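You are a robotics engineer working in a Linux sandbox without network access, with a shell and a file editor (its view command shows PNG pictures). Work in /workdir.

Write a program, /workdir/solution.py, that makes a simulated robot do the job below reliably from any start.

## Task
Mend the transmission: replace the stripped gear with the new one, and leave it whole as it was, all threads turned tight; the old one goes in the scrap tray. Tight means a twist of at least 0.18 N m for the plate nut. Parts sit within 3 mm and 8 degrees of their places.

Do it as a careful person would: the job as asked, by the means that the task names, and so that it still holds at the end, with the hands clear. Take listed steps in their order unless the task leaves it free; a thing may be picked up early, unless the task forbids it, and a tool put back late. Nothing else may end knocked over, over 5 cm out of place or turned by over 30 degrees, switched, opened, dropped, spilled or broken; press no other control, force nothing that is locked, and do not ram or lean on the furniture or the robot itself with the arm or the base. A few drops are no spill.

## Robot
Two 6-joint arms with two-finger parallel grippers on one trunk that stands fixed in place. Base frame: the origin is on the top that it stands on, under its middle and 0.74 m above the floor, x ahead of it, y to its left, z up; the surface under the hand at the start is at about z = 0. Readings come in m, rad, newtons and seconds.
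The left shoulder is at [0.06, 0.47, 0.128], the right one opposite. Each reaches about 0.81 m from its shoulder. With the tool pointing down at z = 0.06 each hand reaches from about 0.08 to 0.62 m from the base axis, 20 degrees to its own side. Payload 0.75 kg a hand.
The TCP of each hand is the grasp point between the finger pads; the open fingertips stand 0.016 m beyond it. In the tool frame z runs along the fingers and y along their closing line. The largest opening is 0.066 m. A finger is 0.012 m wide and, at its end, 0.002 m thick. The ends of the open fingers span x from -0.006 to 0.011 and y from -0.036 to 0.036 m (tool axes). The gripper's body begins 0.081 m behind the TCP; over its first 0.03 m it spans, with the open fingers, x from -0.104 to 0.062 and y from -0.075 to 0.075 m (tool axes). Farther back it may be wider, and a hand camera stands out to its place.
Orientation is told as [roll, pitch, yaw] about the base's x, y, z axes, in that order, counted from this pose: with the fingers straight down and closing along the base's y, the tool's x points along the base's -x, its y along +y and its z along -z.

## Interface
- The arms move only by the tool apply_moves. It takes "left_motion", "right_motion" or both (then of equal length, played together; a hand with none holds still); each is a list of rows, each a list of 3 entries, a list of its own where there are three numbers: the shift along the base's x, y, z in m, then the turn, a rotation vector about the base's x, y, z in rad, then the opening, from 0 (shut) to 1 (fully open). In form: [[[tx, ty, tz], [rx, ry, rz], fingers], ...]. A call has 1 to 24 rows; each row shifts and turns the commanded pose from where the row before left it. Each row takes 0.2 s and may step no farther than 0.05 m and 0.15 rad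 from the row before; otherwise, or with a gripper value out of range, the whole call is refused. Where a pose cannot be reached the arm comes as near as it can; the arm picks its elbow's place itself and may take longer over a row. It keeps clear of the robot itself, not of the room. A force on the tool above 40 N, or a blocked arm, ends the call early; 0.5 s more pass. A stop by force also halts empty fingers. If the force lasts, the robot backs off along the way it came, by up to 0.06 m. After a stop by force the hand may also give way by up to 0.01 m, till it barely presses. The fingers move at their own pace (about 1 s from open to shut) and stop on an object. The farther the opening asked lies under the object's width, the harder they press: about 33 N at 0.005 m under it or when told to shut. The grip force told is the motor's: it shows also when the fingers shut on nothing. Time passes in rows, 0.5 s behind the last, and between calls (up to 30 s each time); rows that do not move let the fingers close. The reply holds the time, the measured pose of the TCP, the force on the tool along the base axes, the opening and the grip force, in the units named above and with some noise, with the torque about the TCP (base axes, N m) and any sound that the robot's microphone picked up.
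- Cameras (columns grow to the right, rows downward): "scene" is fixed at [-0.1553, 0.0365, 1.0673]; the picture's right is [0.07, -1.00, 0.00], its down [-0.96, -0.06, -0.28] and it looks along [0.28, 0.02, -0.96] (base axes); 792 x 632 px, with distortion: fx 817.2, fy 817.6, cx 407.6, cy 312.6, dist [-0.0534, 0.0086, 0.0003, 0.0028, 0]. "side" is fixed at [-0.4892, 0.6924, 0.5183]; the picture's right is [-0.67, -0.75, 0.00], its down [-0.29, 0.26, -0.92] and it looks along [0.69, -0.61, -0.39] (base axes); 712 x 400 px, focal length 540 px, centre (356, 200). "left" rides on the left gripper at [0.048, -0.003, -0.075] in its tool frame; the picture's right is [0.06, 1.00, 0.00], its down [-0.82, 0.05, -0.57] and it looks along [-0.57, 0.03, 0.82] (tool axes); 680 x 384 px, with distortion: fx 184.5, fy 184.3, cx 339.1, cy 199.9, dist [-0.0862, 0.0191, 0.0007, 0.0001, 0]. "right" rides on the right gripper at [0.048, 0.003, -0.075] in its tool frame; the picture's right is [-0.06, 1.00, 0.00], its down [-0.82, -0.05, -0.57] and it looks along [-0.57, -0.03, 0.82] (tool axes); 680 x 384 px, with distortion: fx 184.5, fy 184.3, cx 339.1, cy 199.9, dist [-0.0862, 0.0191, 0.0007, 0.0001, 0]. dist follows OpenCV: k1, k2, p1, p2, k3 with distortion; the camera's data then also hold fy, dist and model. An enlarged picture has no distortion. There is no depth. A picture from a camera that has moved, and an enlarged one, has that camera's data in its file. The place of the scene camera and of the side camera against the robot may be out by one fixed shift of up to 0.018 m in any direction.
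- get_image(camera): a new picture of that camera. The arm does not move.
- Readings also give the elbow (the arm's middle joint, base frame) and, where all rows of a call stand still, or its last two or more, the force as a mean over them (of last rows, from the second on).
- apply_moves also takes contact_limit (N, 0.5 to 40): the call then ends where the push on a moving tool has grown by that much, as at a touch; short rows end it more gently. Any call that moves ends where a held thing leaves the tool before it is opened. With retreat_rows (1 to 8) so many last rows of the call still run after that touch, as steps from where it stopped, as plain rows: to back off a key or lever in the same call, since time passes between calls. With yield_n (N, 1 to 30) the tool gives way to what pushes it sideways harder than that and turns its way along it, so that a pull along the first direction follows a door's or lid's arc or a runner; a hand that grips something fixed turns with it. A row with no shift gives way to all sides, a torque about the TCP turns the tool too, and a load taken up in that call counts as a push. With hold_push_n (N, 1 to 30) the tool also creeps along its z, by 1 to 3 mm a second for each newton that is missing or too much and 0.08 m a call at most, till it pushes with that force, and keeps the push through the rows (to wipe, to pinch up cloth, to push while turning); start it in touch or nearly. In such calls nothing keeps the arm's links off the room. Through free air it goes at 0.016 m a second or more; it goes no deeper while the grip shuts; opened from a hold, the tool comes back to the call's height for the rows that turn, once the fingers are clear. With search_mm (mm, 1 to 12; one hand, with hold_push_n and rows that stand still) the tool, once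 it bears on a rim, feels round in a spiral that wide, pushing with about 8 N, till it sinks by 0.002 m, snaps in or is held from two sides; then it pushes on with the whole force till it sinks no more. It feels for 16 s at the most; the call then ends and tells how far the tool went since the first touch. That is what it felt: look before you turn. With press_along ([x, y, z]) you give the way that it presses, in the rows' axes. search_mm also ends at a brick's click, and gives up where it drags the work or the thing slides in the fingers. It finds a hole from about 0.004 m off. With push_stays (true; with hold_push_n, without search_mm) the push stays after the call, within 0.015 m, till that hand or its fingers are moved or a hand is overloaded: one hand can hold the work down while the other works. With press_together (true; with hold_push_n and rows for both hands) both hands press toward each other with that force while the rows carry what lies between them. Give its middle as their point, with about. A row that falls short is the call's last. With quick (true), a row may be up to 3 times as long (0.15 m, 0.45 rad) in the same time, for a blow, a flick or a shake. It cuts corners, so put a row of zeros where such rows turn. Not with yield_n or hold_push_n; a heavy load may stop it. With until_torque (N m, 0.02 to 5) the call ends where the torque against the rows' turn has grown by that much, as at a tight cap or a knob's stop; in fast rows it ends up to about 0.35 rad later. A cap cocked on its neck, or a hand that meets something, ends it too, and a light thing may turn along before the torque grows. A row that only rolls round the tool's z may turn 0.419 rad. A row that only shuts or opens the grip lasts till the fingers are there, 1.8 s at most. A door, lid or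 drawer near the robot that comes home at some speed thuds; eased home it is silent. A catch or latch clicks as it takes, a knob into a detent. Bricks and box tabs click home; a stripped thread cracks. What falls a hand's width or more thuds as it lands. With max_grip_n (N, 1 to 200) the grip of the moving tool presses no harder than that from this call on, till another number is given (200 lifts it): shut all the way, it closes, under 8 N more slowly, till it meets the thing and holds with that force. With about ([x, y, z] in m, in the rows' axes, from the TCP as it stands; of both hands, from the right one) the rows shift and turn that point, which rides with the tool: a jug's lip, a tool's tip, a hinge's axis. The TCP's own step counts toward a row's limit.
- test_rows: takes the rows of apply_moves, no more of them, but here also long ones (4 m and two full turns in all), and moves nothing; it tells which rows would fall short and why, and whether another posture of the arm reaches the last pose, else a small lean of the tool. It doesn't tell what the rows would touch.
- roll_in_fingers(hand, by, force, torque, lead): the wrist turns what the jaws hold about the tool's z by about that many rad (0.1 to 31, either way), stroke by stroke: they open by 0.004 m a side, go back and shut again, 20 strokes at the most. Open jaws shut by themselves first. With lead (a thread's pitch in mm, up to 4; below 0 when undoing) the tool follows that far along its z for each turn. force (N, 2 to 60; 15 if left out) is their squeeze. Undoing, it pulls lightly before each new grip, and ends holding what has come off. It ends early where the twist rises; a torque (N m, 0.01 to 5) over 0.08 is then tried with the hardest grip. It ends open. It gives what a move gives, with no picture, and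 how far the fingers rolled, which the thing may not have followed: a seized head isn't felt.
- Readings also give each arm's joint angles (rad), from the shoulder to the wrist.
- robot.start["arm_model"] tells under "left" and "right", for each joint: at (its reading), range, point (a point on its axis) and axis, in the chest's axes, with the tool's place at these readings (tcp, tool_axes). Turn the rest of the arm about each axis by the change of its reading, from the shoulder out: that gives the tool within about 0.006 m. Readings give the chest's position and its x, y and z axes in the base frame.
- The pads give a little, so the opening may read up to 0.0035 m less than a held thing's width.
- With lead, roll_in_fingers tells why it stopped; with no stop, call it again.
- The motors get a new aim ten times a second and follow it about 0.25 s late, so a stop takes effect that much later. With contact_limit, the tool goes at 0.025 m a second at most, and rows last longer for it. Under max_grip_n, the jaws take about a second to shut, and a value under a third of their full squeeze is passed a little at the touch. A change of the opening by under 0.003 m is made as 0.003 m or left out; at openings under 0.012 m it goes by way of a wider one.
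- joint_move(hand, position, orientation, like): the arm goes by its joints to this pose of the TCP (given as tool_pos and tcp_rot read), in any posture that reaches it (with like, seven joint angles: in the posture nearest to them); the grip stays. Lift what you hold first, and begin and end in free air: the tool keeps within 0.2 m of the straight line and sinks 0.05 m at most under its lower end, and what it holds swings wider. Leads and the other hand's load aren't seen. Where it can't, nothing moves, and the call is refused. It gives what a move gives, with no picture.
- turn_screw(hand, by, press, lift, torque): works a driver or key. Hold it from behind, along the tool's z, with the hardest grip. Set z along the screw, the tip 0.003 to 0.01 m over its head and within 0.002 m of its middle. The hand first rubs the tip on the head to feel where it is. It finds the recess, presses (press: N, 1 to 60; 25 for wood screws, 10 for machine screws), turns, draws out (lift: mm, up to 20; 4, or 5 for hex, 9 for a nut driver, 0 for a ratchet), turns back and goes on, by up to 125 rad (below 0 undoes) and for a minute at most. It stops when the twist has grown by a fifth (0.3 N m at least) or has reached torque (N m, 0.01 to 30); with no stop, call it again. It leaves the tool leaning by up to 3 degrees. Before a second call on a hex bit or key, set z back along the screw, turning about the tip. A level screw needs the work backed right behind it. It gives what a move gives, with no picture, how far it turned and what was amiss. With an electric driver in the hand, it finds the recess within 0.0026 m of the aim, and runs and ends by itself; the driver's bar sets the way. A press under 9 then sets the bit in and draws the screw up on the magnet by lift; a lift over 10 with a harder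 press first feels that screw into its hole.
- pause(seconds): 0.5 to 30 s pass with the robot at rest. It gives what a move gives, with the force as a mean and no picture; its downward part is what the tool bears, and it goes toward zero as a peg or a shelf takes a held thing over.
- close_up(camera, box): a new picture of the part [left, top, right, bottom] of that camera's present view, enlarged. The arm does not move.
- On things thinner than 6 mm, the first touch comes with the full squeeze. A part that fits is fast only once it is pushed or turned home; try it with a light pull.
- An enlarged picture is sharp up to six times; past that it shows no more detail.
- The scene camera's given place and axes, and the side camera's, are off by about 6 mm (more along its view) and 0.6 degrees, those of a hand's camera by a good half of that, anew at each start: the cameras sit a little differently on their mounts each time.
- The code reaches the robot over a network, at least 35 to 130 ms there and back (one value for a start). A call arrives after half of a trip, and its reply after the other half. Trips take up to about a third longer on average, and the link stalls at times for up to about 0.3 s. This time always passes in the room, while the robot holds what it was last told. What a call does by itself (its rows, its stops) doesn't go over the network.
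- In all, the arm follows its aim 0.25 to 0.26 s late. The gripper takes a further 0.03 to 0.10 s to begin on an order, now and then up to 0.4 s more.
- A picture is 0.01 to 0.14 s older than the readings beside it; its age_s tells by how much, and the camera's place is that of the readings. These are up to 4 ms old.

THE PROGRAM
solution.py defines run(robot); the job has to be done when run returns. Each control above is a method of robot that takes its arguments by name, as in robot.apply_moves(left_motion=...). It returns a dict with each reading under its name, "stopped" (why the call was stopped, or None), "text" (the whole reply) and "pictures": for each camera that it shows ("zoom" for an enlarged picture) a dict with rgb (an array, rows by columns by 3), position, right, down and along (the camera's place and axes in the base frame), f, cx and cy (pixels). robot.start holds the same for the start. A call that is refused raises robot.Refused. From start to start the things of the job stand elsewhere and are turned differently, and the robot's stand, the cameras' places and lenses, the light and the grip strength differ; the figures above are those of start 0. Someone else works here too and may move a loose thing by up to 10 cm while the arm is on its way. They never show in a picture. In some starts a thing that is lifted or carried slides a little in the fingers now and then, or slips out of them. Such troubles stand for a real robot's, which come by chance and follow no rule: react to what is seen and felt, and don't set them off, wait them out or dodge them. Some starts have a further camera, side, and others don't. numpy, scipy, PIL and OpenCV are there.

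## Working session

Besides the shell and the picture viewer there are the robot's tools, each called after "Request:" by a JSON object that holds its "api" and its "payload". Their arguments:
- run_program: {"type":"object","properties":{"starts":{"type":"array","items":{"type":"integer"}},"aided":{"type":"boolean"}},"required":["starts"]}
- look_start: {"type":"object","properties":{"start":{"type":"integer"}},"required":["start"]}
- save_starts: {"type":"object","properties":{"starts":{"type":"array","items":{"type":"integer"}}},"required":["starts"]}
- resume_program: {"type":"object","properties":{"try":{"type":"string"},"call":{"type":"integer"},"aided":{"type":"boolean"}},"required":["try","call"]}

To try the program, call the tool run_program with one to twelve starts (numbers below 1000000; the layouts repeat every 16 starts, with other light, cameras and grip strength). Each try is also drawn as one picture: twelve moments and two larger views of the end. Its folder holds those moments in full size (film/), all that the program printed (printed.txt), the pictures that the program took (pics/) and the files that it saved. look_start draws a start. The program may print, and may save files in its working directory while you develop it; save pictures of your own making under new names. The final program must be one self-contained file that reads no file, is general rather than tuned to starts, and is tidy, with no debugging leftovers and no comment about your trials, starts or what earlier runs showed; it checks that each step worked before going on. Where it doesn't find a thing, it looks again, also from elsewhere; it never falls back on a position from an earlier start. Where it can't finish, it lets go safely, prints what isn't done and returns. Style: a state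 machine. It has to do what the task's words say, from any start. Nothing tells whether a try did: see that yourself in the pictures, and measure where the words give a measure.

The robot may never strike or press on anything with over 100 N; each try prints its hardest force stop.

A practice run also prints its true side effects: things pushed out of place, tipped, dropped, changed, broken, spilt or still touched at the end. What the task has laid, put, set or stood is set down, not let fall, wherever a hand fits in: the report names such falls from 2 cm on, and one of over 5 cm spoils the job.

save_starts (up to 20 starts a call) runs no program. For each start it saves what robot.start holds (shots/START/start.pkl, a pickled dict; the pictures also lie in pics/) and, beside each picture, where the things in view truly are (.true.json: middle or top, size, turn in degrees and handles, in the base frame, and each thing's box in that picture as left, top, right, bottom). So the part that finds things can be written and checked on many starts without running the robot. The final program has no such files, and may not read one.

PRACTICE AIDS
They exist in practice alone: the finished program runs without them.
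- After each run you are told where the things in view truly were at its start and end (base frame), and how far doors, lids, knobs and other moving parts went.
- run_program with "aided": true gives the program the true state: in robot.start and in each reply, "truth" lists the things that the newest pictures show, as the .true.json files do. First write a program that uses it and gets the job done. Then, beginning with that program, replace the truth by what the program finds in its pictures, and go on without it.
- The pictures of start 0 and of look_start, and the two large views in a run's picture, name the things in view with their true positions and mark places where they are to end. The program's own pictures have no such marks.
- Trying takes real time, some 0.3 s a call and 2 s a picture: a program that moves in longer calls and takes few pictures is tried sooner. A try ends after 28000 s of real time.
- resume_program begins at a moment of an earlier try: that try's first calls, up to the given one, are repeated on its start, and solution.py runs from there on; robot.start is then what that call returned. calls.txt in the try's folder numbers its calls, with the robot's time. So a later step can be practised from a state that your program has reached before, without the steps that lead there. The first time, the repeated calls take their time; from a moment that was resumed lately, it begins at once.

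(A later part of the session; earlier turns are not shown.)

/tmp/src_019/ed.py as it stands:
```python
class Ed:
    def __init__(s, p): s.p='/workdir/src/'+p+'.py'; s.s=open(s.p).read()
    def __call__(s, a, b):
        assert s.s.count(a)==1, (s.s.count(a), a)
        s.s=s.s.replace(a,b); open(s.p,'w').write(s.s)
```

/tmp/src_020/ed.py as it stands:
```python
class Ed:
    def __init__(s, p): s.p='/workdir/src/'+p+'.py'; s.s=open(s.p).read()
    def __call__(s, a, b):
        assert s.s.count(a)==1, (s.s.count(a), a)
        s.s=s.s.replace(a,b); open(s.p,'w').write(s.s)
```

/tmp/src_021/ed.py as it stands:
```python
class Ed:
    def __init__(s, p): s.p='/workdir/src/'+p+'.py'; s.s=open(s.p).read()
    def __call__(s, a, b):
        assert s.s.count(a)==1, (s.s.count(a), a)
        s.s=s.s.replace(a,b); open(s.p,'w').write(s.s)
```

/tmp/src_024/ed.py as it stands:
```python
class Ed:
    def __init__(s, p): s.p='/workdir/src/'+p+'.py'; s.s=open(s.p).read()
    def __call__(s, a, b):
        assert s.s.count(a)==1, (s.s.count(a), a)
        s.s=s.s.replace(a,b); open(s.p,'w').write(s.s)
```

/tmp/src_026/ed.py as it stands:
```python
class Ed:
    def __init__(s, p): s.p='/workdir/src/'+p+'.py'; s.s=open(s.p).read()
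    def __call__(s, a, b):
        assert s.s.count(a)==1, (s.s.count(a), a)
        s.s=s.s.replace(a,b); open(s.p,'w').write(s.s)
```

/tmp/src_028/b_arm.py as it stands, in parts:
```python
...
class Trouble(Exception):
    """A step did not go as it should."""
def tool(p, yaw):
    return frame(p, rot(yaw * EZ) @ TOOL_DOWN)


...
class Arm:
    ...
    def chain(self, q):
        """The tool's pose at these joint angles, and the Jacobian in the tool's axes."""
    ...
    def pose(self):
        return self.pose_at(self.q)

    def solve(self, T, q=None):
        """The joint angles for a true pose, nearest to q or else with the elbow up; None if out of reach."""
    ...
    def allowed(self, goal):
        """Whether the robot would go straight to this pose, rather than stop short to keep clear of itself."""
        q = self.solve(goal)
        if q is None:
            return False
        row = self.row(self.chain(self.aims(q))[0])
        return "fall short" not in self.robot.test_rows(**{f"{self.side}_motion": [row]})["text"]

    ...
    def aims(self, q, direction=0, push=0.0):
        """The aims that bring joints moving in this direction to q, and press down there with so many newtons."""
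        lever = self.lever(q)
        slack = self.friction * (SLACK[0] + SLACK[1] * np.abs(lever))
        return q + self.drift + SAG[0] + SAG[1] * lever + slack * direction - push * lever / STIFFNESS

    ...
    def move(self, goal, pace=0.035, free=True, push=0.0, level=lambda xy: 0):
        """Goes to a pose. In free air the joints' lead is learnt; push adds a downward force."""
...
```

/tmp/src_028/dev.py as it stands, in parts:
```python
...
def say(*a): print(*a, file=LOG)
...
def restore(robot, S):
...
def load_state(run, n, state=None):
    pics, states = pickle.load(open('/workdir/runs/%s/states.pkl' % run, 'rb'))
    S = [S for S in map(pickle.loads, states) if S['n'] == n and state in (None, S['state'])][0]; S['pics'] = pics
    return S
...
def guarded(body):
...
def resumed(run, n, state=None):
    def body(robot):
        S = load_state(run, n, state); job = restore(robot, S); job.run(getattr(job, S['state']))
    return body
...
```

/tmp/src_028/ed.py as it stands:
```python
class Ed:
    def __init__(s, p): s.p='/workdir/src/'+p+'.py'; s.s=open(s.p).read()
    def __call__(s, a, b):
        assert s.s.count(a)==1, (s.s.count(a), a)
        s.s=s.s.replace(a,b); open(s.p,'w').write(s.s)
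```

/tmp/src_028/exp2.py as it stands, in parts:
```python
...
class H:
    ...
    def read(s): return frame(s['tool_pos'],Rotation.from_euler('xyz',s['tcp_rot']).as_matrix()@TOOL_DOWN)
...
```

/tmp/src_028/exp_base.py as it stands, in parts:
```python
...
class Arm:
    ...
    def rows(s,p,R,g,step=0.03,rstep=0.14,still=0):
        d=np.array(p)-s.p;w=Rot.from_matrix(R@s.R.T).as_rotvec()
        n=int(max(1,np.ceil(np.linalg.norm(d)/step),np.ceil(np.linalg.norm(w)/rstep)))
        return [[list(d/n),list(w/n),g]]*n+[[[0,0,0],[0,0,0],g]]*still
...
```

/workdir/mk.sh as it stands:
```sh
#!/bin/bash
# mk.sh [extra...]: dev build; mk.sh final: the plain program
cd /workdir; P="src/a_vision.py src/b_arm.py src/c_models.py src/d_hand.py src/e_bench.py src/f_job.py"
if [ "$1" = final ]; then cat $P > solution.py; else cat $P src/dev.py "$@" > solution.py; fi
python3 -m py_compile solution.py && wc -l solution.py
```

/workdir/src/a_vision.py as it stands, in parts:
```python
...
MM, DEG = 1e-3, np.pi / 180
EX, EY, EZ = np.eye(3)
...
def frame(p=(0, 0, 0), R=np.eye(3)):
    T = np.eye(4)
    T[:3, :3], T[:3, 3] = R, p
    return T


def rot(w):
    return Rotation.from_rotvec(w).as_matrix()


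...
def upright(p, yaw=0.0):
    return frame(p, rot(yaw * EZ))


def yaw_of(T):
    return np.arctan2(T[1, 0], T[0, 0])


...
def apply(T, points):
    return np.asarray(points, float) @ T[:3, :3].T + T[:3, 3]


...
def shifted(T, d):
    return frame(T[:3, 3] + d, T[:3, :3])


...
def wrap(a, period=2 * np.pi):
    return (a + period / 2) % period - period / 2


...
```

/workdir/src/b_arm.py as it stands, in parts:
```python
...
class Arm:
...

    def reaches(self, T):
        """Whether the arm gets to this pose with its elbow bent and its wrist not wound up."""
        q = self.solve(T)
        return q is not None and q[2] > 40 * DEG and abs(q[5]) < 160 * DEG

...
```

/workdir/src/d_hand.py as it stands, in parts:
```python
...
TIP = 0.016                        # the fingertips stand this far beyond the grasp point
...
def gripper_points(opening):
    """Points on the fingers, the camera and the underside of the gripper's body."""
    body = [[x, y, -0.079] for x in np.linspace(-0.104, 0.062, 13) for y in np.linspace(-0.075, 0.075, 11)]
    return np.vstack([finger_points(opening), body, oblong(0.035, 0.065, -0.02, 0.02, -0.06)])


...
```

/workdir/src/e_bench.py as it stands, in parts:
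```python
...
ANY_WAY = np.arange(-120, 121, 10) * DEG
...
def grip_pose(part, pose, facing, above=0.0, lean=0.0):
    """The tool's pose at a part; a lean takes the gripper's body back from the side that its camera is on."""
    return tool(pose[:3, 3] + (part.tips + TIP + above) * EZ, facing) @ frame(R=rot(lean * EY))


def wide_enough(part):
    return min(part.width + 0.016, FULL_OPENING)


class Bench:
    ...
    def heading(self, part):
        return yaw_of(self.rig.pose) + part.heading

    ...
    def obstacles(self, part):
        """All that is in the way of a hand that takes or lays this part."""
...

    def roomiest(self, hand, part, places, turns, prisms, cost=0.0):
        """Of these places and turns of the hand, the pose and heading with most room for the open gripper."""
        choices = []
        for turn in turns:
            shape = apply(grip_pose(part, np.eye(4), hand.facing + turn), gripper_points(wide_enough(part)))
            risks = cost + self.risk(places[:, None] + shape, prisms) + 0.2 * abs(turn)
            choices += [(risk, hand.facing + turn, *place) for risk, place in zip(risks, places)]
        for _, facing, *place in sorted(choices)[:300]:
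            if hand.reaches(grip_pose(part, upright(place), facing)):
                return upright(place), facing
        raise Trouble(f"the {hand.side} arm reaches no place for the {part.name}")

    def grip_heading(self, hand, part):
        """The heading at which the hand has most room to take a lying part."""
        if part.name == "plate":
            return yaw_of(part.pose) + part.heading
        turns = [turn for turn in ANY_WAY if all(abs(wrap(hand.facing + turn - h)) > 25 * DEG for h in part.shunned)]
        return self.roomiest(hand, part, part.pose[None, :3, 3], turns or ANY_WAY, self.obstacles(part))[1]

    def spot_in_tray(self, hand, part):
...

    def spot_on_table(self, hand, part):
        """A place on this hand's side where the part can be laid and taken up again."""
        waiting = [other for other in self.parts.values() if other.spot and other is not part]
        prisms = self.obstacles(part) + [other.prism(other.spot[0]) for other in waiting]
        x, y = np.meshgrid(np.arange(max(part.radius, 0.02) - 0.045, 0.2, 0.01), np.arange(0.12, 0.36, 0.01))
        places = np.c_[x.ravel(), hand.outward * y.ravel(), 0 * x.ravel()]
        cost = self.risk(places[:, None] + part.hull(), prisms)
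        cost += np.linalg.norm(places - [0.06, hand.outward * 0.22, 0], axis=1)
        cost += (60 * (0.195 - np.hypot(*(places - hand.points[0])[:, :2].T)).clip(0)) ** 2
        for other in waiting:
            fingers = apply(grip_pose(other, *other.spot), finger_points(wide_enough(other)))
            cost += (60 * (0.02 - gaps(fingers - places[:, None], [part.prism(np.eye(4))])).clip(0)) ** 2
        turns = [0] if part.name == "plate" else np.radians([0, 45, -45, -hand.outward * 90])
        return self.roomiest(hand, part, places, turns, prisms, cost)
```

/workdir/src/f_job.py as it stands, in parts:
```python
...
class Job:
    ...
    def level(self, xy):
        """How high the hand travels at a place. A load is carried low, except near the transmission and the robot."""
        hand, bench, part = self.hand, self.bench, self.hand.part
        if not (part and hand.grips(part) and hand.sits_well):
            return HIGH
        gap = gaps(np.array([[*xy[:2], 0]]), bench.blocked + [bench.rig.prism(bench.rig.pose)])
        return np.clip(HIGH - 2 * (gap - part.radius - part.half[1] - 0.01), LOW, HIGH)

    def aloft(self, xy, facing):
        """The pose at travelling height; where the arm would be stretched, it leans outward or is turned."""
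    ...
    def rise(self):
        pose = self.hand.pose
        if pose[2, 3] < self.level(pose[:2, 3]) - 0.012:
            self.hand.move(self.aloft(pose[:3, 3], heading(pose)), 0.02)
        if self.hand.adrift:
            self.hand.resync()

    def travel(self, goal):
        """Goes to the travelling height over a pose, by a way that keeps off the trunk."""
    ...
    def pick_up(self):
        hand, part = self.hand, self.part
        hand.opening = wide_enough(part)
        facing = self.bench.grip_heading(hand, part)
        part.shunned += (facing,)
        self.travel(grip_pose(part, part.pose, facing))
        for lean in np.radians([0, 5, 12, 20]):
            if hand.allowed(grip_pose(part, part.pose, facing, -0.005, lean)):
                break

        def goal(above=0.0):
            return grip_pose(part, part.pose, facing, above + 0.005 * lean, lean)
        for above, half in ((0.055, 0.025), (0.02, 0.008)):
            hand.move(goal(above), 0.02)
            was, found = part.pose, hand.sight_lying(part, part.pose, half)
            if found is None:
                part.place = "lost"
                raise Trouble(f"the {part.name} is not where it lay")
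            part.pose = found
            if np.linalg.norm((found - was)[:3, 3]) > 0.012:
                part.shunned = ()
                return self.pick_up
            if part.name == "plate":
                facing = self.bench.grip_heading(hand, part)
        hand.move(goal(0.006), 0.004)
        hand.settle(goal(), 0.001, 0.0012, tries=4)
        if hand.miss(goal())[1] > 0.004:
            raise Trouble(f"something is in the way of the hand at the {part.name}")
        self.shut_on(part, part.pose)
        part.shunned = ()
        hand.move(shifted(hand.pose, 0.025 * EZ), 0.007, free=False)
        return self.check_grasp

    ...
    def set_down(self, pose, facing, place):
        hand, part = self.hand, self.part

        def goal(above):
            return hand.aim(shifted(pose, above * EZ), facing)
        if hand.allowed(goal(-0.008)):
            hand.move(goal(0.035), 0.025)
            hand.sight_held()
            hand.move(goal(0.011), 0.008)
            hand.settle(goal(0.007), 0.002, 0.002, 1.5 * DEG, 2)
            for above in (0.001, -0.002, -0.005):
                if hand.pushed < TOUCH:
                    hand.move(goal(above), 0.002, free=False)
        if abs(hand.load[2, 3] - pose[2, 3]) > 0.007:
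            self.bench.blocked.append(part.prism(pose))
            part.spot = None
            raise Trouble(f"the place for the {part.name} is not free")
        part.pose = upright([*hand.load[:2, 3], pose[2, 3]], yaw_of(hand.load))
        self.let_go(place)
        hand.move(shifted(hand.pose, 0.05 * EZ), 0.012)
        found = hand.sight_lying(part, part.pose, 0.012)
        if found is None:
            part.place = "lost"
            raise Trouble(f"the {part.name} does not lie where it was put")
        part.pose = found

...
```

```bash
cd /workdir && ls runs/029_start150 runs/029_start150/film | head -50; grep -n "=====\|!!!!!" runs/029_start150/log.txt | tail -40; sed -n '/^===== 519/,$p' runs/029_start150/log.txt | cut -c1-420 | head -50
```

```text
runs/029_start150:
calls.txt
data.pkl
film
film.png
log.txt
moves.pkl
pics
printed.txt
solution.py
states.pkl

runs/029_start150/film:
00_0s.png
01_22s.png
02_58s.png
03_88s.png
04_126s.png
05_161s.png
06_227s.png
07_283s.png
08_392s.png
09_485s.png
10_632s.png
11_698s.png
468:===== 423 press_home new gear
470:===== 424 check_seat new gear
474:===== 427 choose new gear
475:===== 427 pick_up pinion
487:===== 439 check_grasp pinion
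489:===== 440 fit pinion
510:===== 458 press_home pinion
512:===== 459 check_seat pinion
516:===== 462 choose pinion
520:===== 465 pick_up output gear
530:===== 475 check_grasp output gear
532:===== 476 fit output gear
559:===== 499 press_home output gear
561:===== 500 check_seat output gear
565:===== 503 choose output gear
566:===== 503 pick_up spacer
574:!!!!! 511 pick_up the spacer is not where it lay
575:===== 511 recover spacer
577:===== 512 choose spacer
578:===== 512 find spacer
584:===== 519 choose spacer
585:===== 519 pick_up spacer
588:!!!!! 525 pick_up the right arm was stopped: out of reach
589:===== 525 recover spacer
592:===== 527 choose spacer
593:===== 527 pick_up spacer
596:!!!!! 533 pick_up the right arm was stopped: out of reach
597:===== 533 recover spacer
600:===== 535 choose spacer
601:===== 535 pick_up spacer
604:!!!!! 541 pick_up the right arm was stopped: out of reach
605:===== 541 recover spacer
608:===== 543 choose spacer
609:===== 543 pick_up spacer
612:!!!!! 549 pick_up the right arm was stopped: out of reach
613:===== 549 recover spacer
616:===== 551 choose spacer
617:===== 551 pick_up spacer
620:!!!!! 557 pick_up the right arm was stopped: out of reach
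621:===== 557 recover spacer
===== 519 choose spacer
===== 519 pick_up spacer
520 r travel<pick_up t672 [ 143.2 -391.8  191. ] [ 0.3 -0.2 39.6] lag [0.6 0.3 0.5] F [1.3, 1.0, 2.2] Mz 0.01 w 0.0356 0.0 
525 r pick_up t674 [ 143.3 -392.7   98.6] [-0.1 15.8 40.5] lag [  1.3  -0.5 -25.6] F [-0.1, 0.5, 2.8] Mz -0.04 w 0.0356 0.1 ["right hand out of reach, approached as far as the arm can: row 5 (row 5: the arm would meet the robot's body; short by 0.006 m and 0.017 rad)"]
!!!!! 525 pick_up the right arm was stopped: out of reach
===== 525 recover spacer
526 r rise<recover t676 [ 143.5 -395.5  189.3] [-0.1  0.3 40.2] lag [2.2 3.8 6.8] F [1.0, -0.3, -2.7] Mz 0.0 w 0.0356 0.1 
527 r resync<rise<recover t676 [ 143.5 -395.3  189.7] [-0.2  0.2 40.3] lag [2.5 3.4 6.3] F [-0.8, -1.0, 0.3] Mz 0.0 w 0.0356 0.1 
===== 527 choose spacer
===== 527 pick_up spacer
528 r travel<pick_up t678 [ 144.3 -390.8  189.9] [ 0.2  0.2 70. ] lag [2.6 2.7 4.1] F [-1.9, -2.1, -2.9] Mz 0.02 w 0.0356 0.2 
533 r pick_up t680 [ 144.2 -392.7  100.4] [ 0.6 15.8 69.9] lag [  0.3  -0.5 -27.6] F [-0.9, 1.3, 2.3] Mz -0.03 w 0.0356 0.1 ["right hand out of reach, approached as far as the arm can: row 5 (row 5: the arm would meet the robot's body; short by 0.007 m and 0.017 rad)"]
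!!!!! 533 pick_up the right arm was stopped: out of reach
===== 533 recover spacer
534 r rise<recover t681 [ 142.8 -393.7  187.2] [-0.3  0.3 70.1] lag [3.2 2.3 8.5] F [0.2, 1.0, -2.2] Mz 0.01 w 0.0356 0.0 
535 r resync<rise<recover t682 [ 142.9 -393.9  187.7] [-0.3  0.3 70.2] lag [3.1 2.3 8. ] F [-0.3, -0.4, 1.5] Mz 0.05 w 0.0356 0.1 
===== 535 choose spacer
===== 535 pick_up spacer
536 r travel<pick_up t683 [ 144.6 -390.2  189. ] [  0.2  -0.  130.1] lag [2.8 1.5 4.8] F [-1.3, -2.0, -2.2] Mz -0.02 w 0.0356 0.0 
541 r pick_up t686 [ 144.1 -392.   100.3] [  1.6  15.6 130.3] lag [  0.8  -0.7 -26.7] F [-0.4, 0.0, 3.3] Mz 0.0 w 0.0356 0.1 ["right hand out of reach, approached as far as the arm can: row 7 (row 7: the arm would meet the robot's body; short by 0.012 m and 0.035 rad)"]
!!!!! 541 pick_up the right arm was stopped: out of reach
===== 541 recover spacer
542 r rise<recover t688 [ 143.2 -393.7  188.6] [ -0.    0.4 130.3] lag [2.2 2.9 8. ] F [0.9, 0.5, -3.3] Mz -0.03 w 0.0356 0.0 
543 r resync<rise<recover t688 [ 143.  -393.7  189.5] [ -0.    0.3 130.3] lag [2.4 2.8 6.7] F [-0.4, -0.6, 1.2] Mz -0.05 w 0.0356 0.1 
===== 543 choose spacer
===== 543 pick_up spacer
544 r travel<pick_up t690 [ 145.2 -391.1  189.1] [-0.1  0.3 10.2] lag [2.2 2.6 4.9] F [-0.6, -1.2, -1.8] Mz -0.02 w 0.0356 0.1 
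549 r pick_up t692 [ 144.7 -391.6  100.2] [-0.5 15.8 10. ] lag [ -0.8  -0.3 -26.7] F [0.2, -0.1, 3.1] Mz 0.05 w 0.0356 0.1 ["right hand out of reach, approached as far as the arm can: row 5 (row 5: the arm would meet the robot's body; short by 0.007 m and 0.017 rad)"]
!!!!! 549 pick_up the right arm was stopped: out of reach
===== 549 recover spacer
550 r rise<recover t694 [ 141.8 -391.8  187. ] [0.1 0.4 9.6] lag [4.5 1.3 9.3] F [1.1, 0.3, -2.8] Mz -0.01 w 0.0356 0.1 
551 r resync<rise<recover t695 [ 141.6 -392.   187.2] [0.1 0.4 9.6] lag [4.5 1.5 8.9] F [-0.4, -0.2, 0.5] Mz 0.03 w 0.0356 0.2 
===== 551 choose spacer
===== 551 pick_up spacer
552 r travel<pick_up t696 [ 145.4 -391.1  190.8] [ -0.   -0.1 -29.8] lag [2.  0.6 3.9] F [-1.7, -0.6, -3.4] Mz 0.01 w 0.0356 0.0 
557 r pick_up t698 [ 143.2 -391.8   99.7] [ -1.4  15.8 -30.2] lag [  0.8   0.4 -26.9] F [0.3, 0.7, 2.5] Mz 0.04 w 0.0356 0.1 ["right hand out of reach, approached as far as the arm can: row 6 (row 6: the arm would meet the robot's body; short by 0.01 m and 0.035 rad)"]
!!!!! 557 pick_up the right arm was stopped: out of reach
===== 557 recover spacer
```

```bash
cd /workdir && cat > src/exp9.py <<'E'
def body(robot):
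    S = load_state('029_start150', 519, 'pick_up'); job = restore(robot, S); hand = job.hand; part = job.part
    sh = hand.points[0, :2]; say('shoulder', sh)
    def test(poses):
        keep = hand.command; rows = []
        for T in poses:
            q = hand.solve(T)
            if q is None: hand.command = keep; return 'noIK'
            C = hand.chain(hand.aims(q))[0]; rows.append(hand.row(C)); hand.command = C
        hand.command = keep
        return robot.test_rows(right_motion=rows)['text']
    first = True
    for ang in (42, 90, 130):
      for turn, lean in ((0, 0), (0, 20), (0, 40), (90, 0), (90, -30), (-90, 30)):
        row = []
        for dist in (.11, .12, .13, .14, .15, .16, .17, .18):
            p = upright([*(sh + dist * np.array([np.cos(ang * DEG), np.sin(ang * DEG)])), 0])
            T = grip_pose(part, p, (ang + turn) * DEG, -0.003, lean * DEG)
            far = upright([*(sh + .22 * np.array([np.cos(ang * DEG), np.sin(ang * DEG)])), 0])
            A = grip_pose(part, far, (ang + turn) * DEG, 0.15, lean * DEG); B = grip_pose(part, far, (ang + turn) * DEG, -0.003, lean * DEG)
            text = test([A, B, T])
            if first: say(text); first = False
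            row.append('%d:%s' % (dist * 1e3, 'noIK' if text == 'noIK' else 'ok' if 'fall short' not in text else '--'))
            if row[-1].endswith('ok'): break
        say('angle', ang, 'turn', turn, 'lean', lean, *row)
run = guarded(body)
E
./mk.sh src/exp9.py
```

```text
1841 solution.py
```

Request:
{"api": "resume_program", "payload": {"try": "029_start150", "call": 519}}

```text
start 150: the program ran to its end; ended at 682 s after 98 calls; force stops 0; side effects: none; picture: runs/031_start150/film.png
truly, at the start (base frame, m): lower sleeve middle [0.14, 0.036, 0.077], turned -90.0 degrees; new gear middle [0.053, 0.194, 0.006], turned 144.0 degrees; brass pinion middle [0.14, 0.074, 0.094], turned -90.0 degrees; output gear middle [0.14, 0.036, 0.09], turned -90.0 degrees; gear spacer middle [0.14, 0.036, 0.102], turned -90.0 degrees; bearing plate middle [0.14, 0.06, 0.112], turned -90.0 degrees; output pulley middle [0.14, 0.036, 0.126], turned -90.0 degrees; plate nut middle [0.14, 0.146, 0.127], turned -90.0 degrees; plate nut middle [0.14, -0.026, 0.127], turned -90.0 degrees; shaft keeper middle [0.14, 0.036, 0.144], turned -90.0 degrees; stripped gear middle [0.14, 0.074, 0.076], turned -90.0 degrees; scrap tray top [0.225, -0.22, 0.004], turned -90.0 degrees; leaflet middle [0.304, 0.298, 0.133], turned -90.0 degrees; scrap tray middle [0.225, -0.22, 0.013], turned -90.0 degrees; pine blank middle [0.4, -0.24, 0.01], turned 91.0 degrees; cordless driver middle [0.533, 0.187, 0.028], turned 90.0 degrees
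truly, at the end (base frame, m): lower sleeve middle [0.14, 0.036, 0.077], turned -90.0 degrees; new gear middle [0.14, 0.073, 0.076], turned -150.0 degrees; brass pinion middle [0.14, 0.074, 0.094], turned -90.0 degrees; output gear middle [0.14, 0.036, 0.09], turned -90.0 degrees; gear spacer middle [0.153, -0.386, 0.005], turned -91.0 degrees; bearing plate middle [0.067, -0.215, 0.005], turned -91.0 degrees; output pulley middle [-0.012, -0.184, 0.009], turned -91.0 degrees; plate nut middle [0.144, 0.294, 0.01], turned -176.0 degrees; plate nut middle [0.126, -0.175, 0.01], turned 136.0 degrees; shaft keeper middle [0.126, -0.266, 0.008], turned -1.0 degrees; stripped gear middle [0.227, -0.21, 0.01], turned 108.0 degrees; scrap tray top [0.225, -0.22, 0.004], turned -90.0 degrees; leaflet middle [0.304, 0.298, 0.133], turned -90.0 degrees; scrap tray middle [0.225, -0.22, 0.013], turned -90.0 degrees; pine blank middle [0.4, -0.35, 0.01], turned 83.0 degrees; wood block middle [0.177, -0.666, 0.023], turned -125.0 degrees
calls 617 real 24 s
```

```bash
cd /workdir && cat runs/031_start150/log.txt | cut -c1-400
```

```text
519 r restore<body t672 [ 143.2 -391.8  191. ] [ 0.3 -0.2 39.6] lag [ 2.1 -2.3 40.4] F [1.8, 1.7, 2.9] Mz -0.01 w 0.0356 0.0 
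shoulder [ 0.0599 -0.4698]
right hand would fall short: row 3 (row 3: the arm would meet the robot's body; short by 0.06 m and 0.0 rad; no clear posture reaches the last pose from here)
angle 42 turn 0 lean 0 110:-- 120:-- 130:-- 140:-- 150:-- 160:-- 170:ok
angle 42 turn 0 lean 20 110:-- 120:-- 130:-- 140:ok
angle 42 turn 0 lean 40 110:-- 120:ok
angle 42 turn 90 lean 0 110:-- 120:-- 130:-- 140:-- 150:-- 160:ok
angle 42 turn 90 lean -30 110:-- 120:-- 130:-- 140:-- 150:-- 160:ok
angle 42 turn -90 lean 30 110:-- 120:-- 130:-- 140:-- 150:-- 160:-- 170:ok
angle 90 turn 0 lean 0 110:-- 120:-- 130:-- 140:-- 150:-- 160:ok
angle 90 turn 0 lean 20 110:-- 120:-- 130:ok
angle 90 turn 0 lean 40 110:ok
angle 90 turn 90 lean 0 110:-- 120:-- 130:-- 140:-- 150:-- 160:ok
angle 90 turn 90 lean -30 110:-- 120:-- 130:-- 140:-- 150:-- 160:ok
angle 90 turn -90 lean 30 110:-- 120:-- 130:-- 140:-- 150:-- 160:ok
angle 130 turn 0 lean 0 110:-- 120:-- 130:-- 140:-- 150:-- 160:-- 170:-- 180:ok
angle 130 turn 0 lean 20 110:-- 120:-- 130:-- 140:-- 150:ok
angle 130 turn 0 lean 40 110:-- 120:-- 130:ok
angle 130 turn 90 lean 0 110:-- 120:-- 130:-- 140:-- 150:-- 160:-- 170:ok
angle 130 turn 90 lean -30 110:-- 120:-- 130:-- 140:-- 150:-- 160:-- 170:ok
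angle 130 turn -90 lean 30 110:-- 120:-- 130:-- 140:-- 150:-- 160:-- 170:-- 180:ok
```

View /workdir/runs/031_start150/film.png

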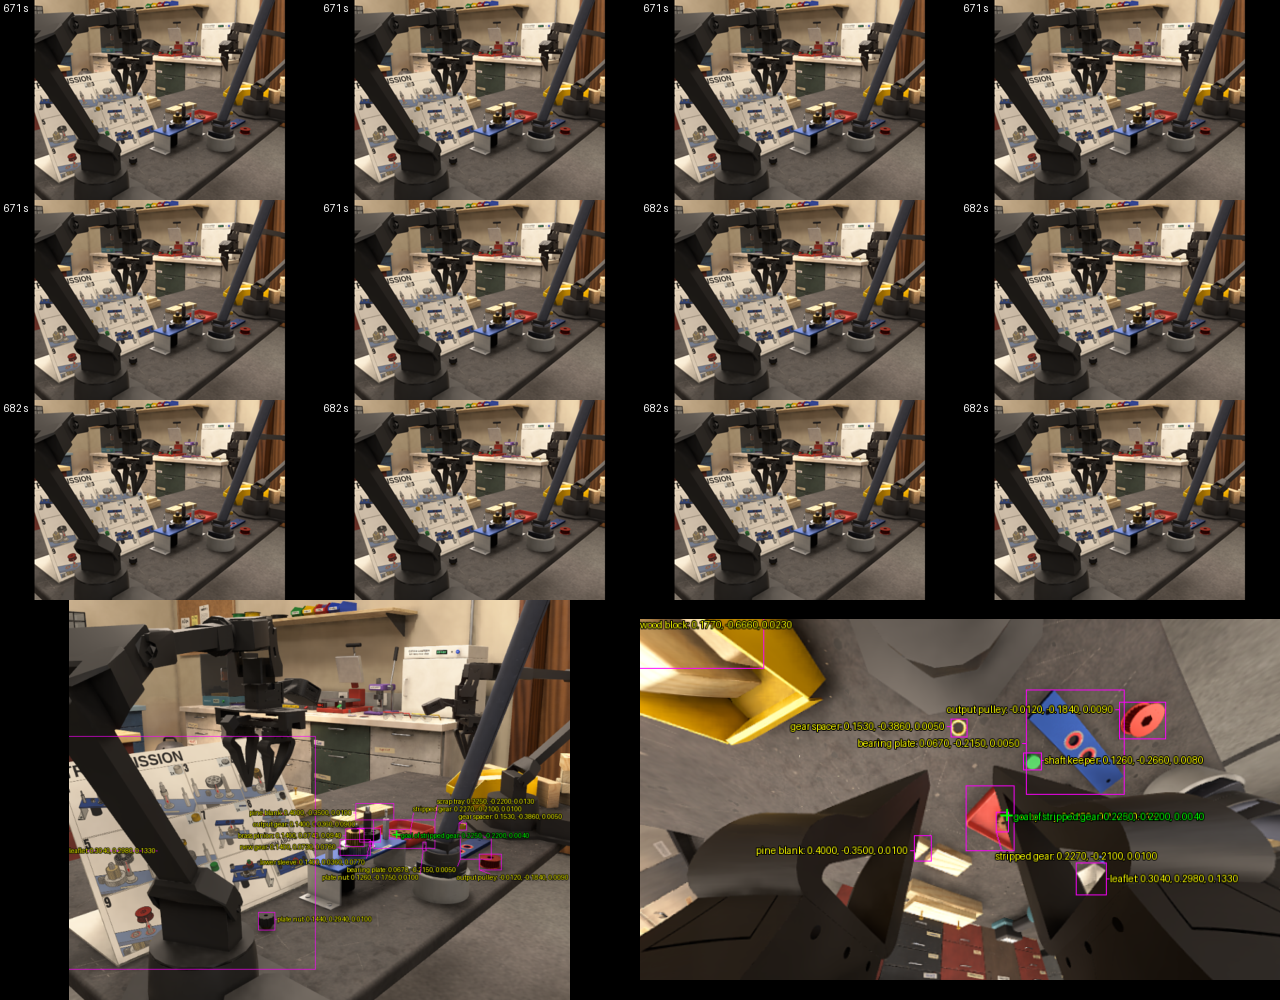

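```bash
cd /workdir && cp -r src /tmp/src_029 && python3 - <<'E'
exec(open('/workdir/src/ed.py').read())
rep=Ed('e_bench')
rep('''    """The tool's pose at a part; a lean takes the gripper's body back from the side that its camera is on."""
    return tool(pose[:3, 3] + (part.tips + TIP + above) * EZ, facing) @ frame(R=rot(lean * EY))
''','''    """The tool's pose at a part, or so far back from it; a lean tilts the gripper's body the way that it faces."""
    tips = tool(pose[:3, 3] + (part.tips + 0.003 * lean) * EZ, facing)
    return tips @ frame(R=rot(lean * EY)) @ frame(-(TIP + above) * EZ)
''')
rep('''    def roomiest(self, hand, part, places, turns, prisms, cost=0.0):''','''    def roomiest(self, hand, part, places, turns, prisms, cost=0.0, lean=0.0):''')
rep('''            shape = apply(grip_pose(part, np.eye(4), hand.facing + turn), gripper_points(wide_enough(part)))''',
'''            shape = apply(grip_pose(part, np.eye(4), hand.facing + turn, 0, lean), gripper_points(wide_enough(part)))''')
rep('''            if hand.reaches(grip_pose(part, upright(place), facing)):''','''            if hand.reaches(grip_pose(part, upright(place), facing, 0, lean)):''')
rep('''    def grip_heading(self, hand, part):
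        """The heading at which the hand has most room to take a lying part."""
        if part.name == "plate":
            return yaw_of(part.pose) + part.heading
        turns = [turn for turn in ANY_WAY if all(abs(wrap(hand.facing + turn - h)) > 25 * DEG for h in part.shunned)]
        return self.roomiest(hand, part, part.pose[None, :3, 3], turns or ANY_WAY, self.obstacles(part))[1]
''','''    def way_to_grip(self, hand, part):
        """The heading with most room to take a lying part, and the lean that keeps the gripper off the shoulder."""
        away = hand.from_shoulder(part.pose[:3, 3])
        lean = np.interp(abs(away), (0.12, 0.14, 0.175), (40, 22, 0)) * DEG
        if part.name == "plate":
            return yaw_of(part.pose) + part.heading, lean
        turns = [turn for turn in ANY_WAY if not lean or abs(wrap(hand.facing + turn - np.angle(away))) < 35 * DEG]
        fresh = [turn for turn in turns if all(abs(wrap(hand.facing + turn - h)) > 25 * DEG for h in part.shunned)]
        return self.roomiest(hand, part, part.pose[None, :3, 3], fresh or turns, self.obstacles(part), 0, lean)[1], lean
''')
rep('''    def spot_on_table(self, hand, part):''','''    def spot_on_table(self, hand, part, lean=0.0):''')
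rep('''        cost += (60 * (0.195 - np.hypot(*(places - hand.points[0])[:, :2].T)).clip(0)) ** 2''',
'''        cost += (60 * (0.195 - np.abs(hand.from_shoulder(places))).clip(0)) ** 2''')
rep('''        return self.roomiest(hand, part, places, turns, prisms, cost)''','''        return self.roomiest(hand, part, places, turns, prisms, cost, lean)''')
rep=Ed('b_arm')
rep('''    def reaches(self, T):''','''    def from_shoulder(self, points):
        """Where points lie as seen from over the shoulder, as complex numbers."""
        return (points - apply(self.base, self.points[0])) @ [1, 1j, 0]

    def reaches(self, T):''')
rep=Ed('f_job')
rep('''        facing = self.bench.grip_heading(hand, part)
        part.shunned += (facing,)
        self.travel(grip_pose(part, part.pose, facing))
        for lean in np.radians([0, 5, 12, 20]):
            if hand.allowed(grip_pose(part, part.pose, facing, -0.005, lean)):
                break

        def goal(above=0.0):
            return grip_pose(part, part.pose, facing, above + 0.005 * lean, lean)
''','''        facing, least = self.bench.way_to_grip(hand, part)
        part.shunned += (facing,)

        def goal(above=0.0):
            return grip_pose(part, part.pose, facing, above, lean)
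        for lean in np.minimum(least + np.radians([0, 6, 13, 22]), 43 * DEG):
            self.travel(goal(0.15))
            if hand.allowed(goal(-0.005)):
                break
        else:
            raise Trouble(f"the {part.name} lies too near the robot")
''')
rep('''                facing = self.bench.grip_heading(hand, part)
''','''                facing = self.bench.way_to_grip(hand, part)[0]
''')
rep('''        part.shunned = ()
        hand.move(shifted(hand.pose, 0.025 * EZ), 0.007, free=False)
''','''        part.shunned = ()
        hand.move(shifted(goal(0.015), 0.01 * EZ), 0.007, free=False)
        if lean > 10 * DEG:
            part.spot = self.bench.spot_on_table(hand, part, lean)
''')
rep('''        hand.move(shifted(hand.pose, 0.05 * EZ), 0.012)
        found''','''        hand.move(hand.pose @ frame(-0.05 * EZ), 0.012)
        found''')
E
sed -n 1,120p src/a_vision.py
```

```text
from dataclasses import dataclass
from itertools import product

import cv2
import numpy as np
from scipy.spatial.transform import Rotation

MM, DEG = 1e-3, np.pi / 180
EX, EY, EZ = np.eye(3)


# --------------------------------------------------------------------------- poses

def frame(p=(0, 0, 0), R=np.eye(3)):
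    T = np.eye(4)
    T[:3, :3], T[:3, 3] = R, p
    return T


def rot(w):
    return Rotation.from_rotvec(w).as_matrix()


def rotvec(R):
    return Rotation.from_matrix(R[:3, :3]).as_rotvec()


def upright(p, yaw=0.0):
    return frame(p, rot(yaw * EZ))


def yaw_of(T):
    return np.arctan2(T[1, 0], T[0, 0])


def inv(T):
    return frame(-T[:3, :3].T @ T[:3, 3], T[:3, :3].T)


def apply(T, points):
    return np.asarray(points, float) @ T[:3, :3].T + T[:3, 3]


def nudge(T, x):
    """T turned by x[:3] and shifted by x[3:] in its own axes."""
    return T @ frame(x[3:], rot(x[:3]))


def between(A, B):
    """The nudge that takes A to B."""
    D = inv(A) @ B
    return np.r_[rotvec(D), D[:3, 3]]


def shifted(T, d):
    return frame(T[:3, 3] + d, T[:3, :3])


def adjoint(T):
    """Maps a small nudge of the frame T into the axes and origin that T is given in."""
    R = T[:3, :3]
    return np.block([[R, np.zeros((3, 3))], [np.cross(T[:3, 3], R.T).T, R]])


def wrap(a, period=2 * np.pi):
    return (a + period / 2) % period - period / 2


def spread(turn, shift):
    """A pose covariance from standard deviations in degrees and millimetres."""
    return np.diag(np.r_[np.ones(3) * turn * DEG, np.ones(3) * shift * MM] ** 2)


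# --------------------------------------------------------------------------- pictures

BLUE, RED, GREEN, YELLOW, LIGHT, DARK, ANY = range(7)


def channels(rgb):
    """How blue, red, green, yellow, light and dark each pixel is; glare counts toward green and yellow."""
    r, g, b = np.moveaxis(np.maximum(rgb, 0), -1, 0)
    total = r + g + b + 30
    light = np.log(total) / 3
    return np.stack([1.5 * (b - r) / total, 1.5 * (r - np.maximum(g, b)) / total,
                     3 * (g - np.maximum(r, b)) / total + light, 2.5 * (np.minimum(r, g) - b) / total + light,
                     light, -light], -1)


class View:
    """A picture with its camera. Points are given in the camera's axes."""

    def __init__(self, picture):
        self.rgb = picture["rgb"].astype(np.float32)
        self.size = np.array(self.rgb.shape[1::-1])
        u, _, vt = np.linalg.svd(np.array([picture[k] for k in ("right", "down", "along")]).T)
        self.told = frame(picture["position"], u @ vt)
        self.pose = self.told
        self.f = np.array([picture["f"], picture.get("fy", picture["f"])])
        self.centre = np.array([picture["cx"], picture["cy"]]) - 0.5
        self.dist = picture.get("dist")
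        self.covered = np.zeros(self.rgb.shape[:2], np.uint8)

    def project(self, Q):
        xy = Q[..., :2] / np.maximum(Q[..., 2:], 1e-3)
        if self.dist is not None:
            k1, k2, p1, p2, k3 = self.dist
            x, y = xy[..., 0], xy[..., 1]
            r2 = x * x + y * y
            bent = np.minimum(r2, 9.0)
            xy = xy * (1 + bent * (k1 + bent * (k2 + bent * k3)))[..., None] + np.stack(
                [2 * p1 * x * y + p2 * (r2 + 2 * x * x), p1 * (r2 + 2 * y * y) + 2 * p2 * x * y], -1)
        return xy * self.f + self.centre

    def pixel(self, points):
        return self.project(apply(inv(self.pose), points))

    def sample(self, uv, image=None, how=cv2.INTER_CUBIC):
        uv = uv.astype(np.float32)
        return cv2.remap(self.rgb if image is None else image, uv[..., 0], uv[..., 1], how,
                         borderMode=cv2.BORDER_REPLICATE)
```

```bash
cd /workdir && python3 - <<'E'
exec(open('/workdir/src/ed.py').read())
rep=Ed('f_job')
rep('''        hand.move(shifted(goal(0.015), 0.01 * EZ), 0.007, free=False)
''','''        hand.move(hand.pose @ frame(-0.025 * EZ), 0.007, free=False)
''')
rep('''        pose = self.hand.pose
        if pose[2, 3] < self.level(pose[:2, 3]) - 0.012:
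            self.hand.move(self.aloft(pose[:3, 3], heading(pose)), 0.02)
''','''        """Goes up to the travelling height; a leaning hand backs out the way that it came."""
        pose = self.hand.pose
        if pose[2, 3] < self.level(pose[:2, 3]) - 0.012:
            leans = -pose[2, 2] < np.cos(11 * DEG)
            self.hand.move(self.aloft(apply(pose, -0.12 * leans * EZ), heading(pose)), 0.02)
''')
E
grep -n "grip_heading\|grip_pose(" src/[a-f]_*.py | cut -c1-170
cat > src/exp10.py <<'E'
STOP=lambda job,name:job.troubles>5 or (name=='choose' and job.bench.parts['spacer'].home)
run = guarded(resumed('029_start150', 519, 'pick_up'))
E
./mk.sh src/exp10.py
```

```text
src/e_bench.py:21:def grip_pose(part, pose, facing, above=0.0, lean=0.0):
src/e_bench.py:84:            shape = apply(grip_pose(part, np.eye(4), hand.facing + turn, 0, lean), gripper_points(wide_enough(part)))
src/e_bench.py:88:            if hand.reaches(grip_pose(part, upright(place), facing, 0, lean)):
src/e_bench.py:117:            fingers = apply(grip_pose(other, *other.spot), finger_points(wide_enough(other)))
src/f_job.py:265:        hand.move(grip_pose(part, seat, facing, 0.014), 0.01)
src/f_job.py:267:        hand.move(grip_pose(part, seat, facing, 0.005), 0.004)
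src/f_job.py:268:        hand.settle(grip_pose(part, seat, facing))
src/f_job.py:279:        grip = grip_pose(part, seat, yaw_of(self.bench.rig.pose) + facing)
src/f_job.py:317:            return grip_pose(part, part.pose, facing, above, lean)
1831 solution.py
```

Request:
{"api": "resume_program", "payload": {"try": "029_start150", "call": 519}}

```text
start 150: the program ran to its end; ended at 673 s after 5 calls; force stops 0; side effects: none; picture: runs/032_start150/film.png
truly, at the start (base frame, m): lower sleeve middle [0.14, 0.036, 0.077], turned -90.0 degrees; new gear middle [0.053, 0.194, 0.006], turned 144.0 degrees; brass pinion middle [0.14, 0.074, 0.094], turned -90.0 degrees; output gear middle [0.14, 0.036, 0.09], turned -90.0 degrees; gear spacer middle [0.14, 0.036, 0.102], turned -90.0 degrees; bearing plate middle [0.14, 0.06, 0.112], turned -90.0 degrees; output pulley middle [0.14, 0.036, 0.126], turned -90.0 degrees; plate nut middle [0.14, 0.146, 0.127], turned -90.0 degrees; plate nut middle [0.14, -0.026, 0.127], turned -90.0 degrees; shaft keeper middle [0.14, 0.036, 0.144], turned -90.0 degrees; stripped gear middle [0.14, 0.074, 0.076], turned -90.0 degrees; scrap tray top [0.225, -0.22, 0.004], turned -90.0 degrees; leaflet middle [0.304, 0.298, 0.133], turned -90.0 degrees; scrap tray middle [0.225, -0.22, 0.013], turned -90.0 degrees; pine blank middle [0.4, -0.24, 0.01], turned 91.0 degrees; cordless driver middle [0.533, 0.187, 0.028], turned 90.0 degrees
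truly, at the end (base frame, m): lower sleeve middle [0.14, 0.036, 0.077], turned -90.0 degrees; new gear middle [0.14, 0.073, 0.076], turned -150.0 degrees; brass pinion middle [0.14, 0.074, 0.094], turned -90.0 degrees; output gear middle [0.14, 0.036, 0.09], turned -90.0 degrees; gear spacer middle [0.153, -0.386, 0.005], turned -91.0 degrees; bearing plate middle [0.067, -0.215, 0.005], turned -91.0 degrees; output pulley middle [-0.012, -0.184, 0.009], turned -91.0 degrees; plate nut middle [0.144, 0.294, 0.01], turned -176.0 degrees; plate nut middle [0.126, -0.175, 0.01], turned 136.0 degrees; shaft keeper middle [0.126, -0.266, 0.008], turned -1.0 degrees; stripped gear middle [0.227, -0.21, 0.01], turned 108.0 degrees; scrap tray top [0.225, -0.22, 0.004], turned -90.0 degrees; leaflet middle [0.304, 0.298, 0.133], turned -90.0 degrees; scrap tray middle [0.225, -0.22, 0.013], turned -90.0 degrees; pine blank middle [0.4, -0.35, 0.01], turned 83.0 degrees; wood block middle [0.177, -0.666, 0.023], turned -125.0 degrees
pick_up: row 1 steps farther than a row can; nothing moved
pick_up: row 1 steps farther than a row can; nothing moved
pick_up: row 1 steps farther than a row can; nothing moved
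pick_up: row 1 steps farther than a row can; nothing moved
pick_up: row 1 steps farther than a row can; nothing moved
calls 524 real 1 s
```

Request:
{"api": "resume_program", "payload": {"try": "029_start150", "call": 518}}

```text
start 150: the program ran to its end; ended at 740 s after 64 calls; force stops 0; side effects: none; picture: runs/033_start150/film.png
truly, at the start (base frame, m): lower sleeve middle [0.14, 0.036, 0.077], turned -90.0 degrees; new gear middle [0.053, 0.194, 0.006], turned 144.0 degrees; brass pinion middle [0.14, 0.074, 0.094], turned -90.0 degrees; output gear middle [0.14, 0.036, 0.09], turned -90.0 degrees; gear spacer middle [0.14, 0.036, 0.102], turned -90.0 degrees; bearing plate middle [0.14, 0.06, 0.112], turned -90.0 degrees; output pulley middle [0.14, 0.036, 0.126], turned -90.0 degrees; plate nut middle [0.14, 0.146, 0.127], turned -90.0 degrees; plate nut middle [0.14, -0.026, 0.127], turned -90.0 degrees; shaft keeper middle [0.14, 0.036, 0.144], turned -90.0 degrees; stripped gear middle [0.14, 0.074, 0.076], turned -90.0 degrees; scrap tray top [0.225, -0.22, 0.004], turned -90.0 degrees; leaflet middle [0.304, 0.298, 0.133], turned -90.0 degrees; scrap tray middle [0.225, -0.22, 0.013], turned -90.0 degrees; pine blank middle [0.4, -0.24, 0.01], turned 91.0 degrees; cordless driver middle [0.533, 0.187, 0.028], turned 90.0 degrees
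truly, at the end (base frame, m): lower sleeve middle [0.14, 0.036, 0.077], turned -90.0 degrees; new gear middle [0.14, 0.073, 0.076], turned -150.0 degrees; brass pinion middle [0.14, 0.074, 0.094], turned -90.0 degrees; output gear middle [0.14, 0.036, 0.09], turned -90.0 degrees; gear spacer middle [0.14, 0.036, 0.102], turned -54.0 degrees; bearing plate middle [0.067, -0.215, 0.005], turned -91.0 degrees; output pulley middle [-0.012, -0.184, 0.009], turned -91.0 degrees; plate nut middle [0.144, 0.294, 0.01], turned -176.0 degrees; plate nut middle [0.126, -0.175, 0.01], turned 136.0 degrees; shaft keeper middle [0.126, -0.266, 0.008], turned -1.0 degrees; stripped gear middle [0.227, -0.21, 0.01], turned 108.0 degrees; scrap tray top [0.225, -0.22, 0.004], turned -90.0 degrees; leaflet middle [0.304, 0.298, 0.133], turned -90.0 degrees; scrap tray middle [0.225, -0.22, 0.013], turned -90.0 degrees; pine blank middle [0.4, -0.24, 0.01], turned 91.0 degrees; cordless driver middle [0.533, 0.187, 0.028], turned 90.0 degrees
truly, parts that move: wood screw turns from 0 (shut) to 3240 (open) degrees: 0 at the start, 0 to 0 on the way, 0 at the end
calls 583 real 90 s
```

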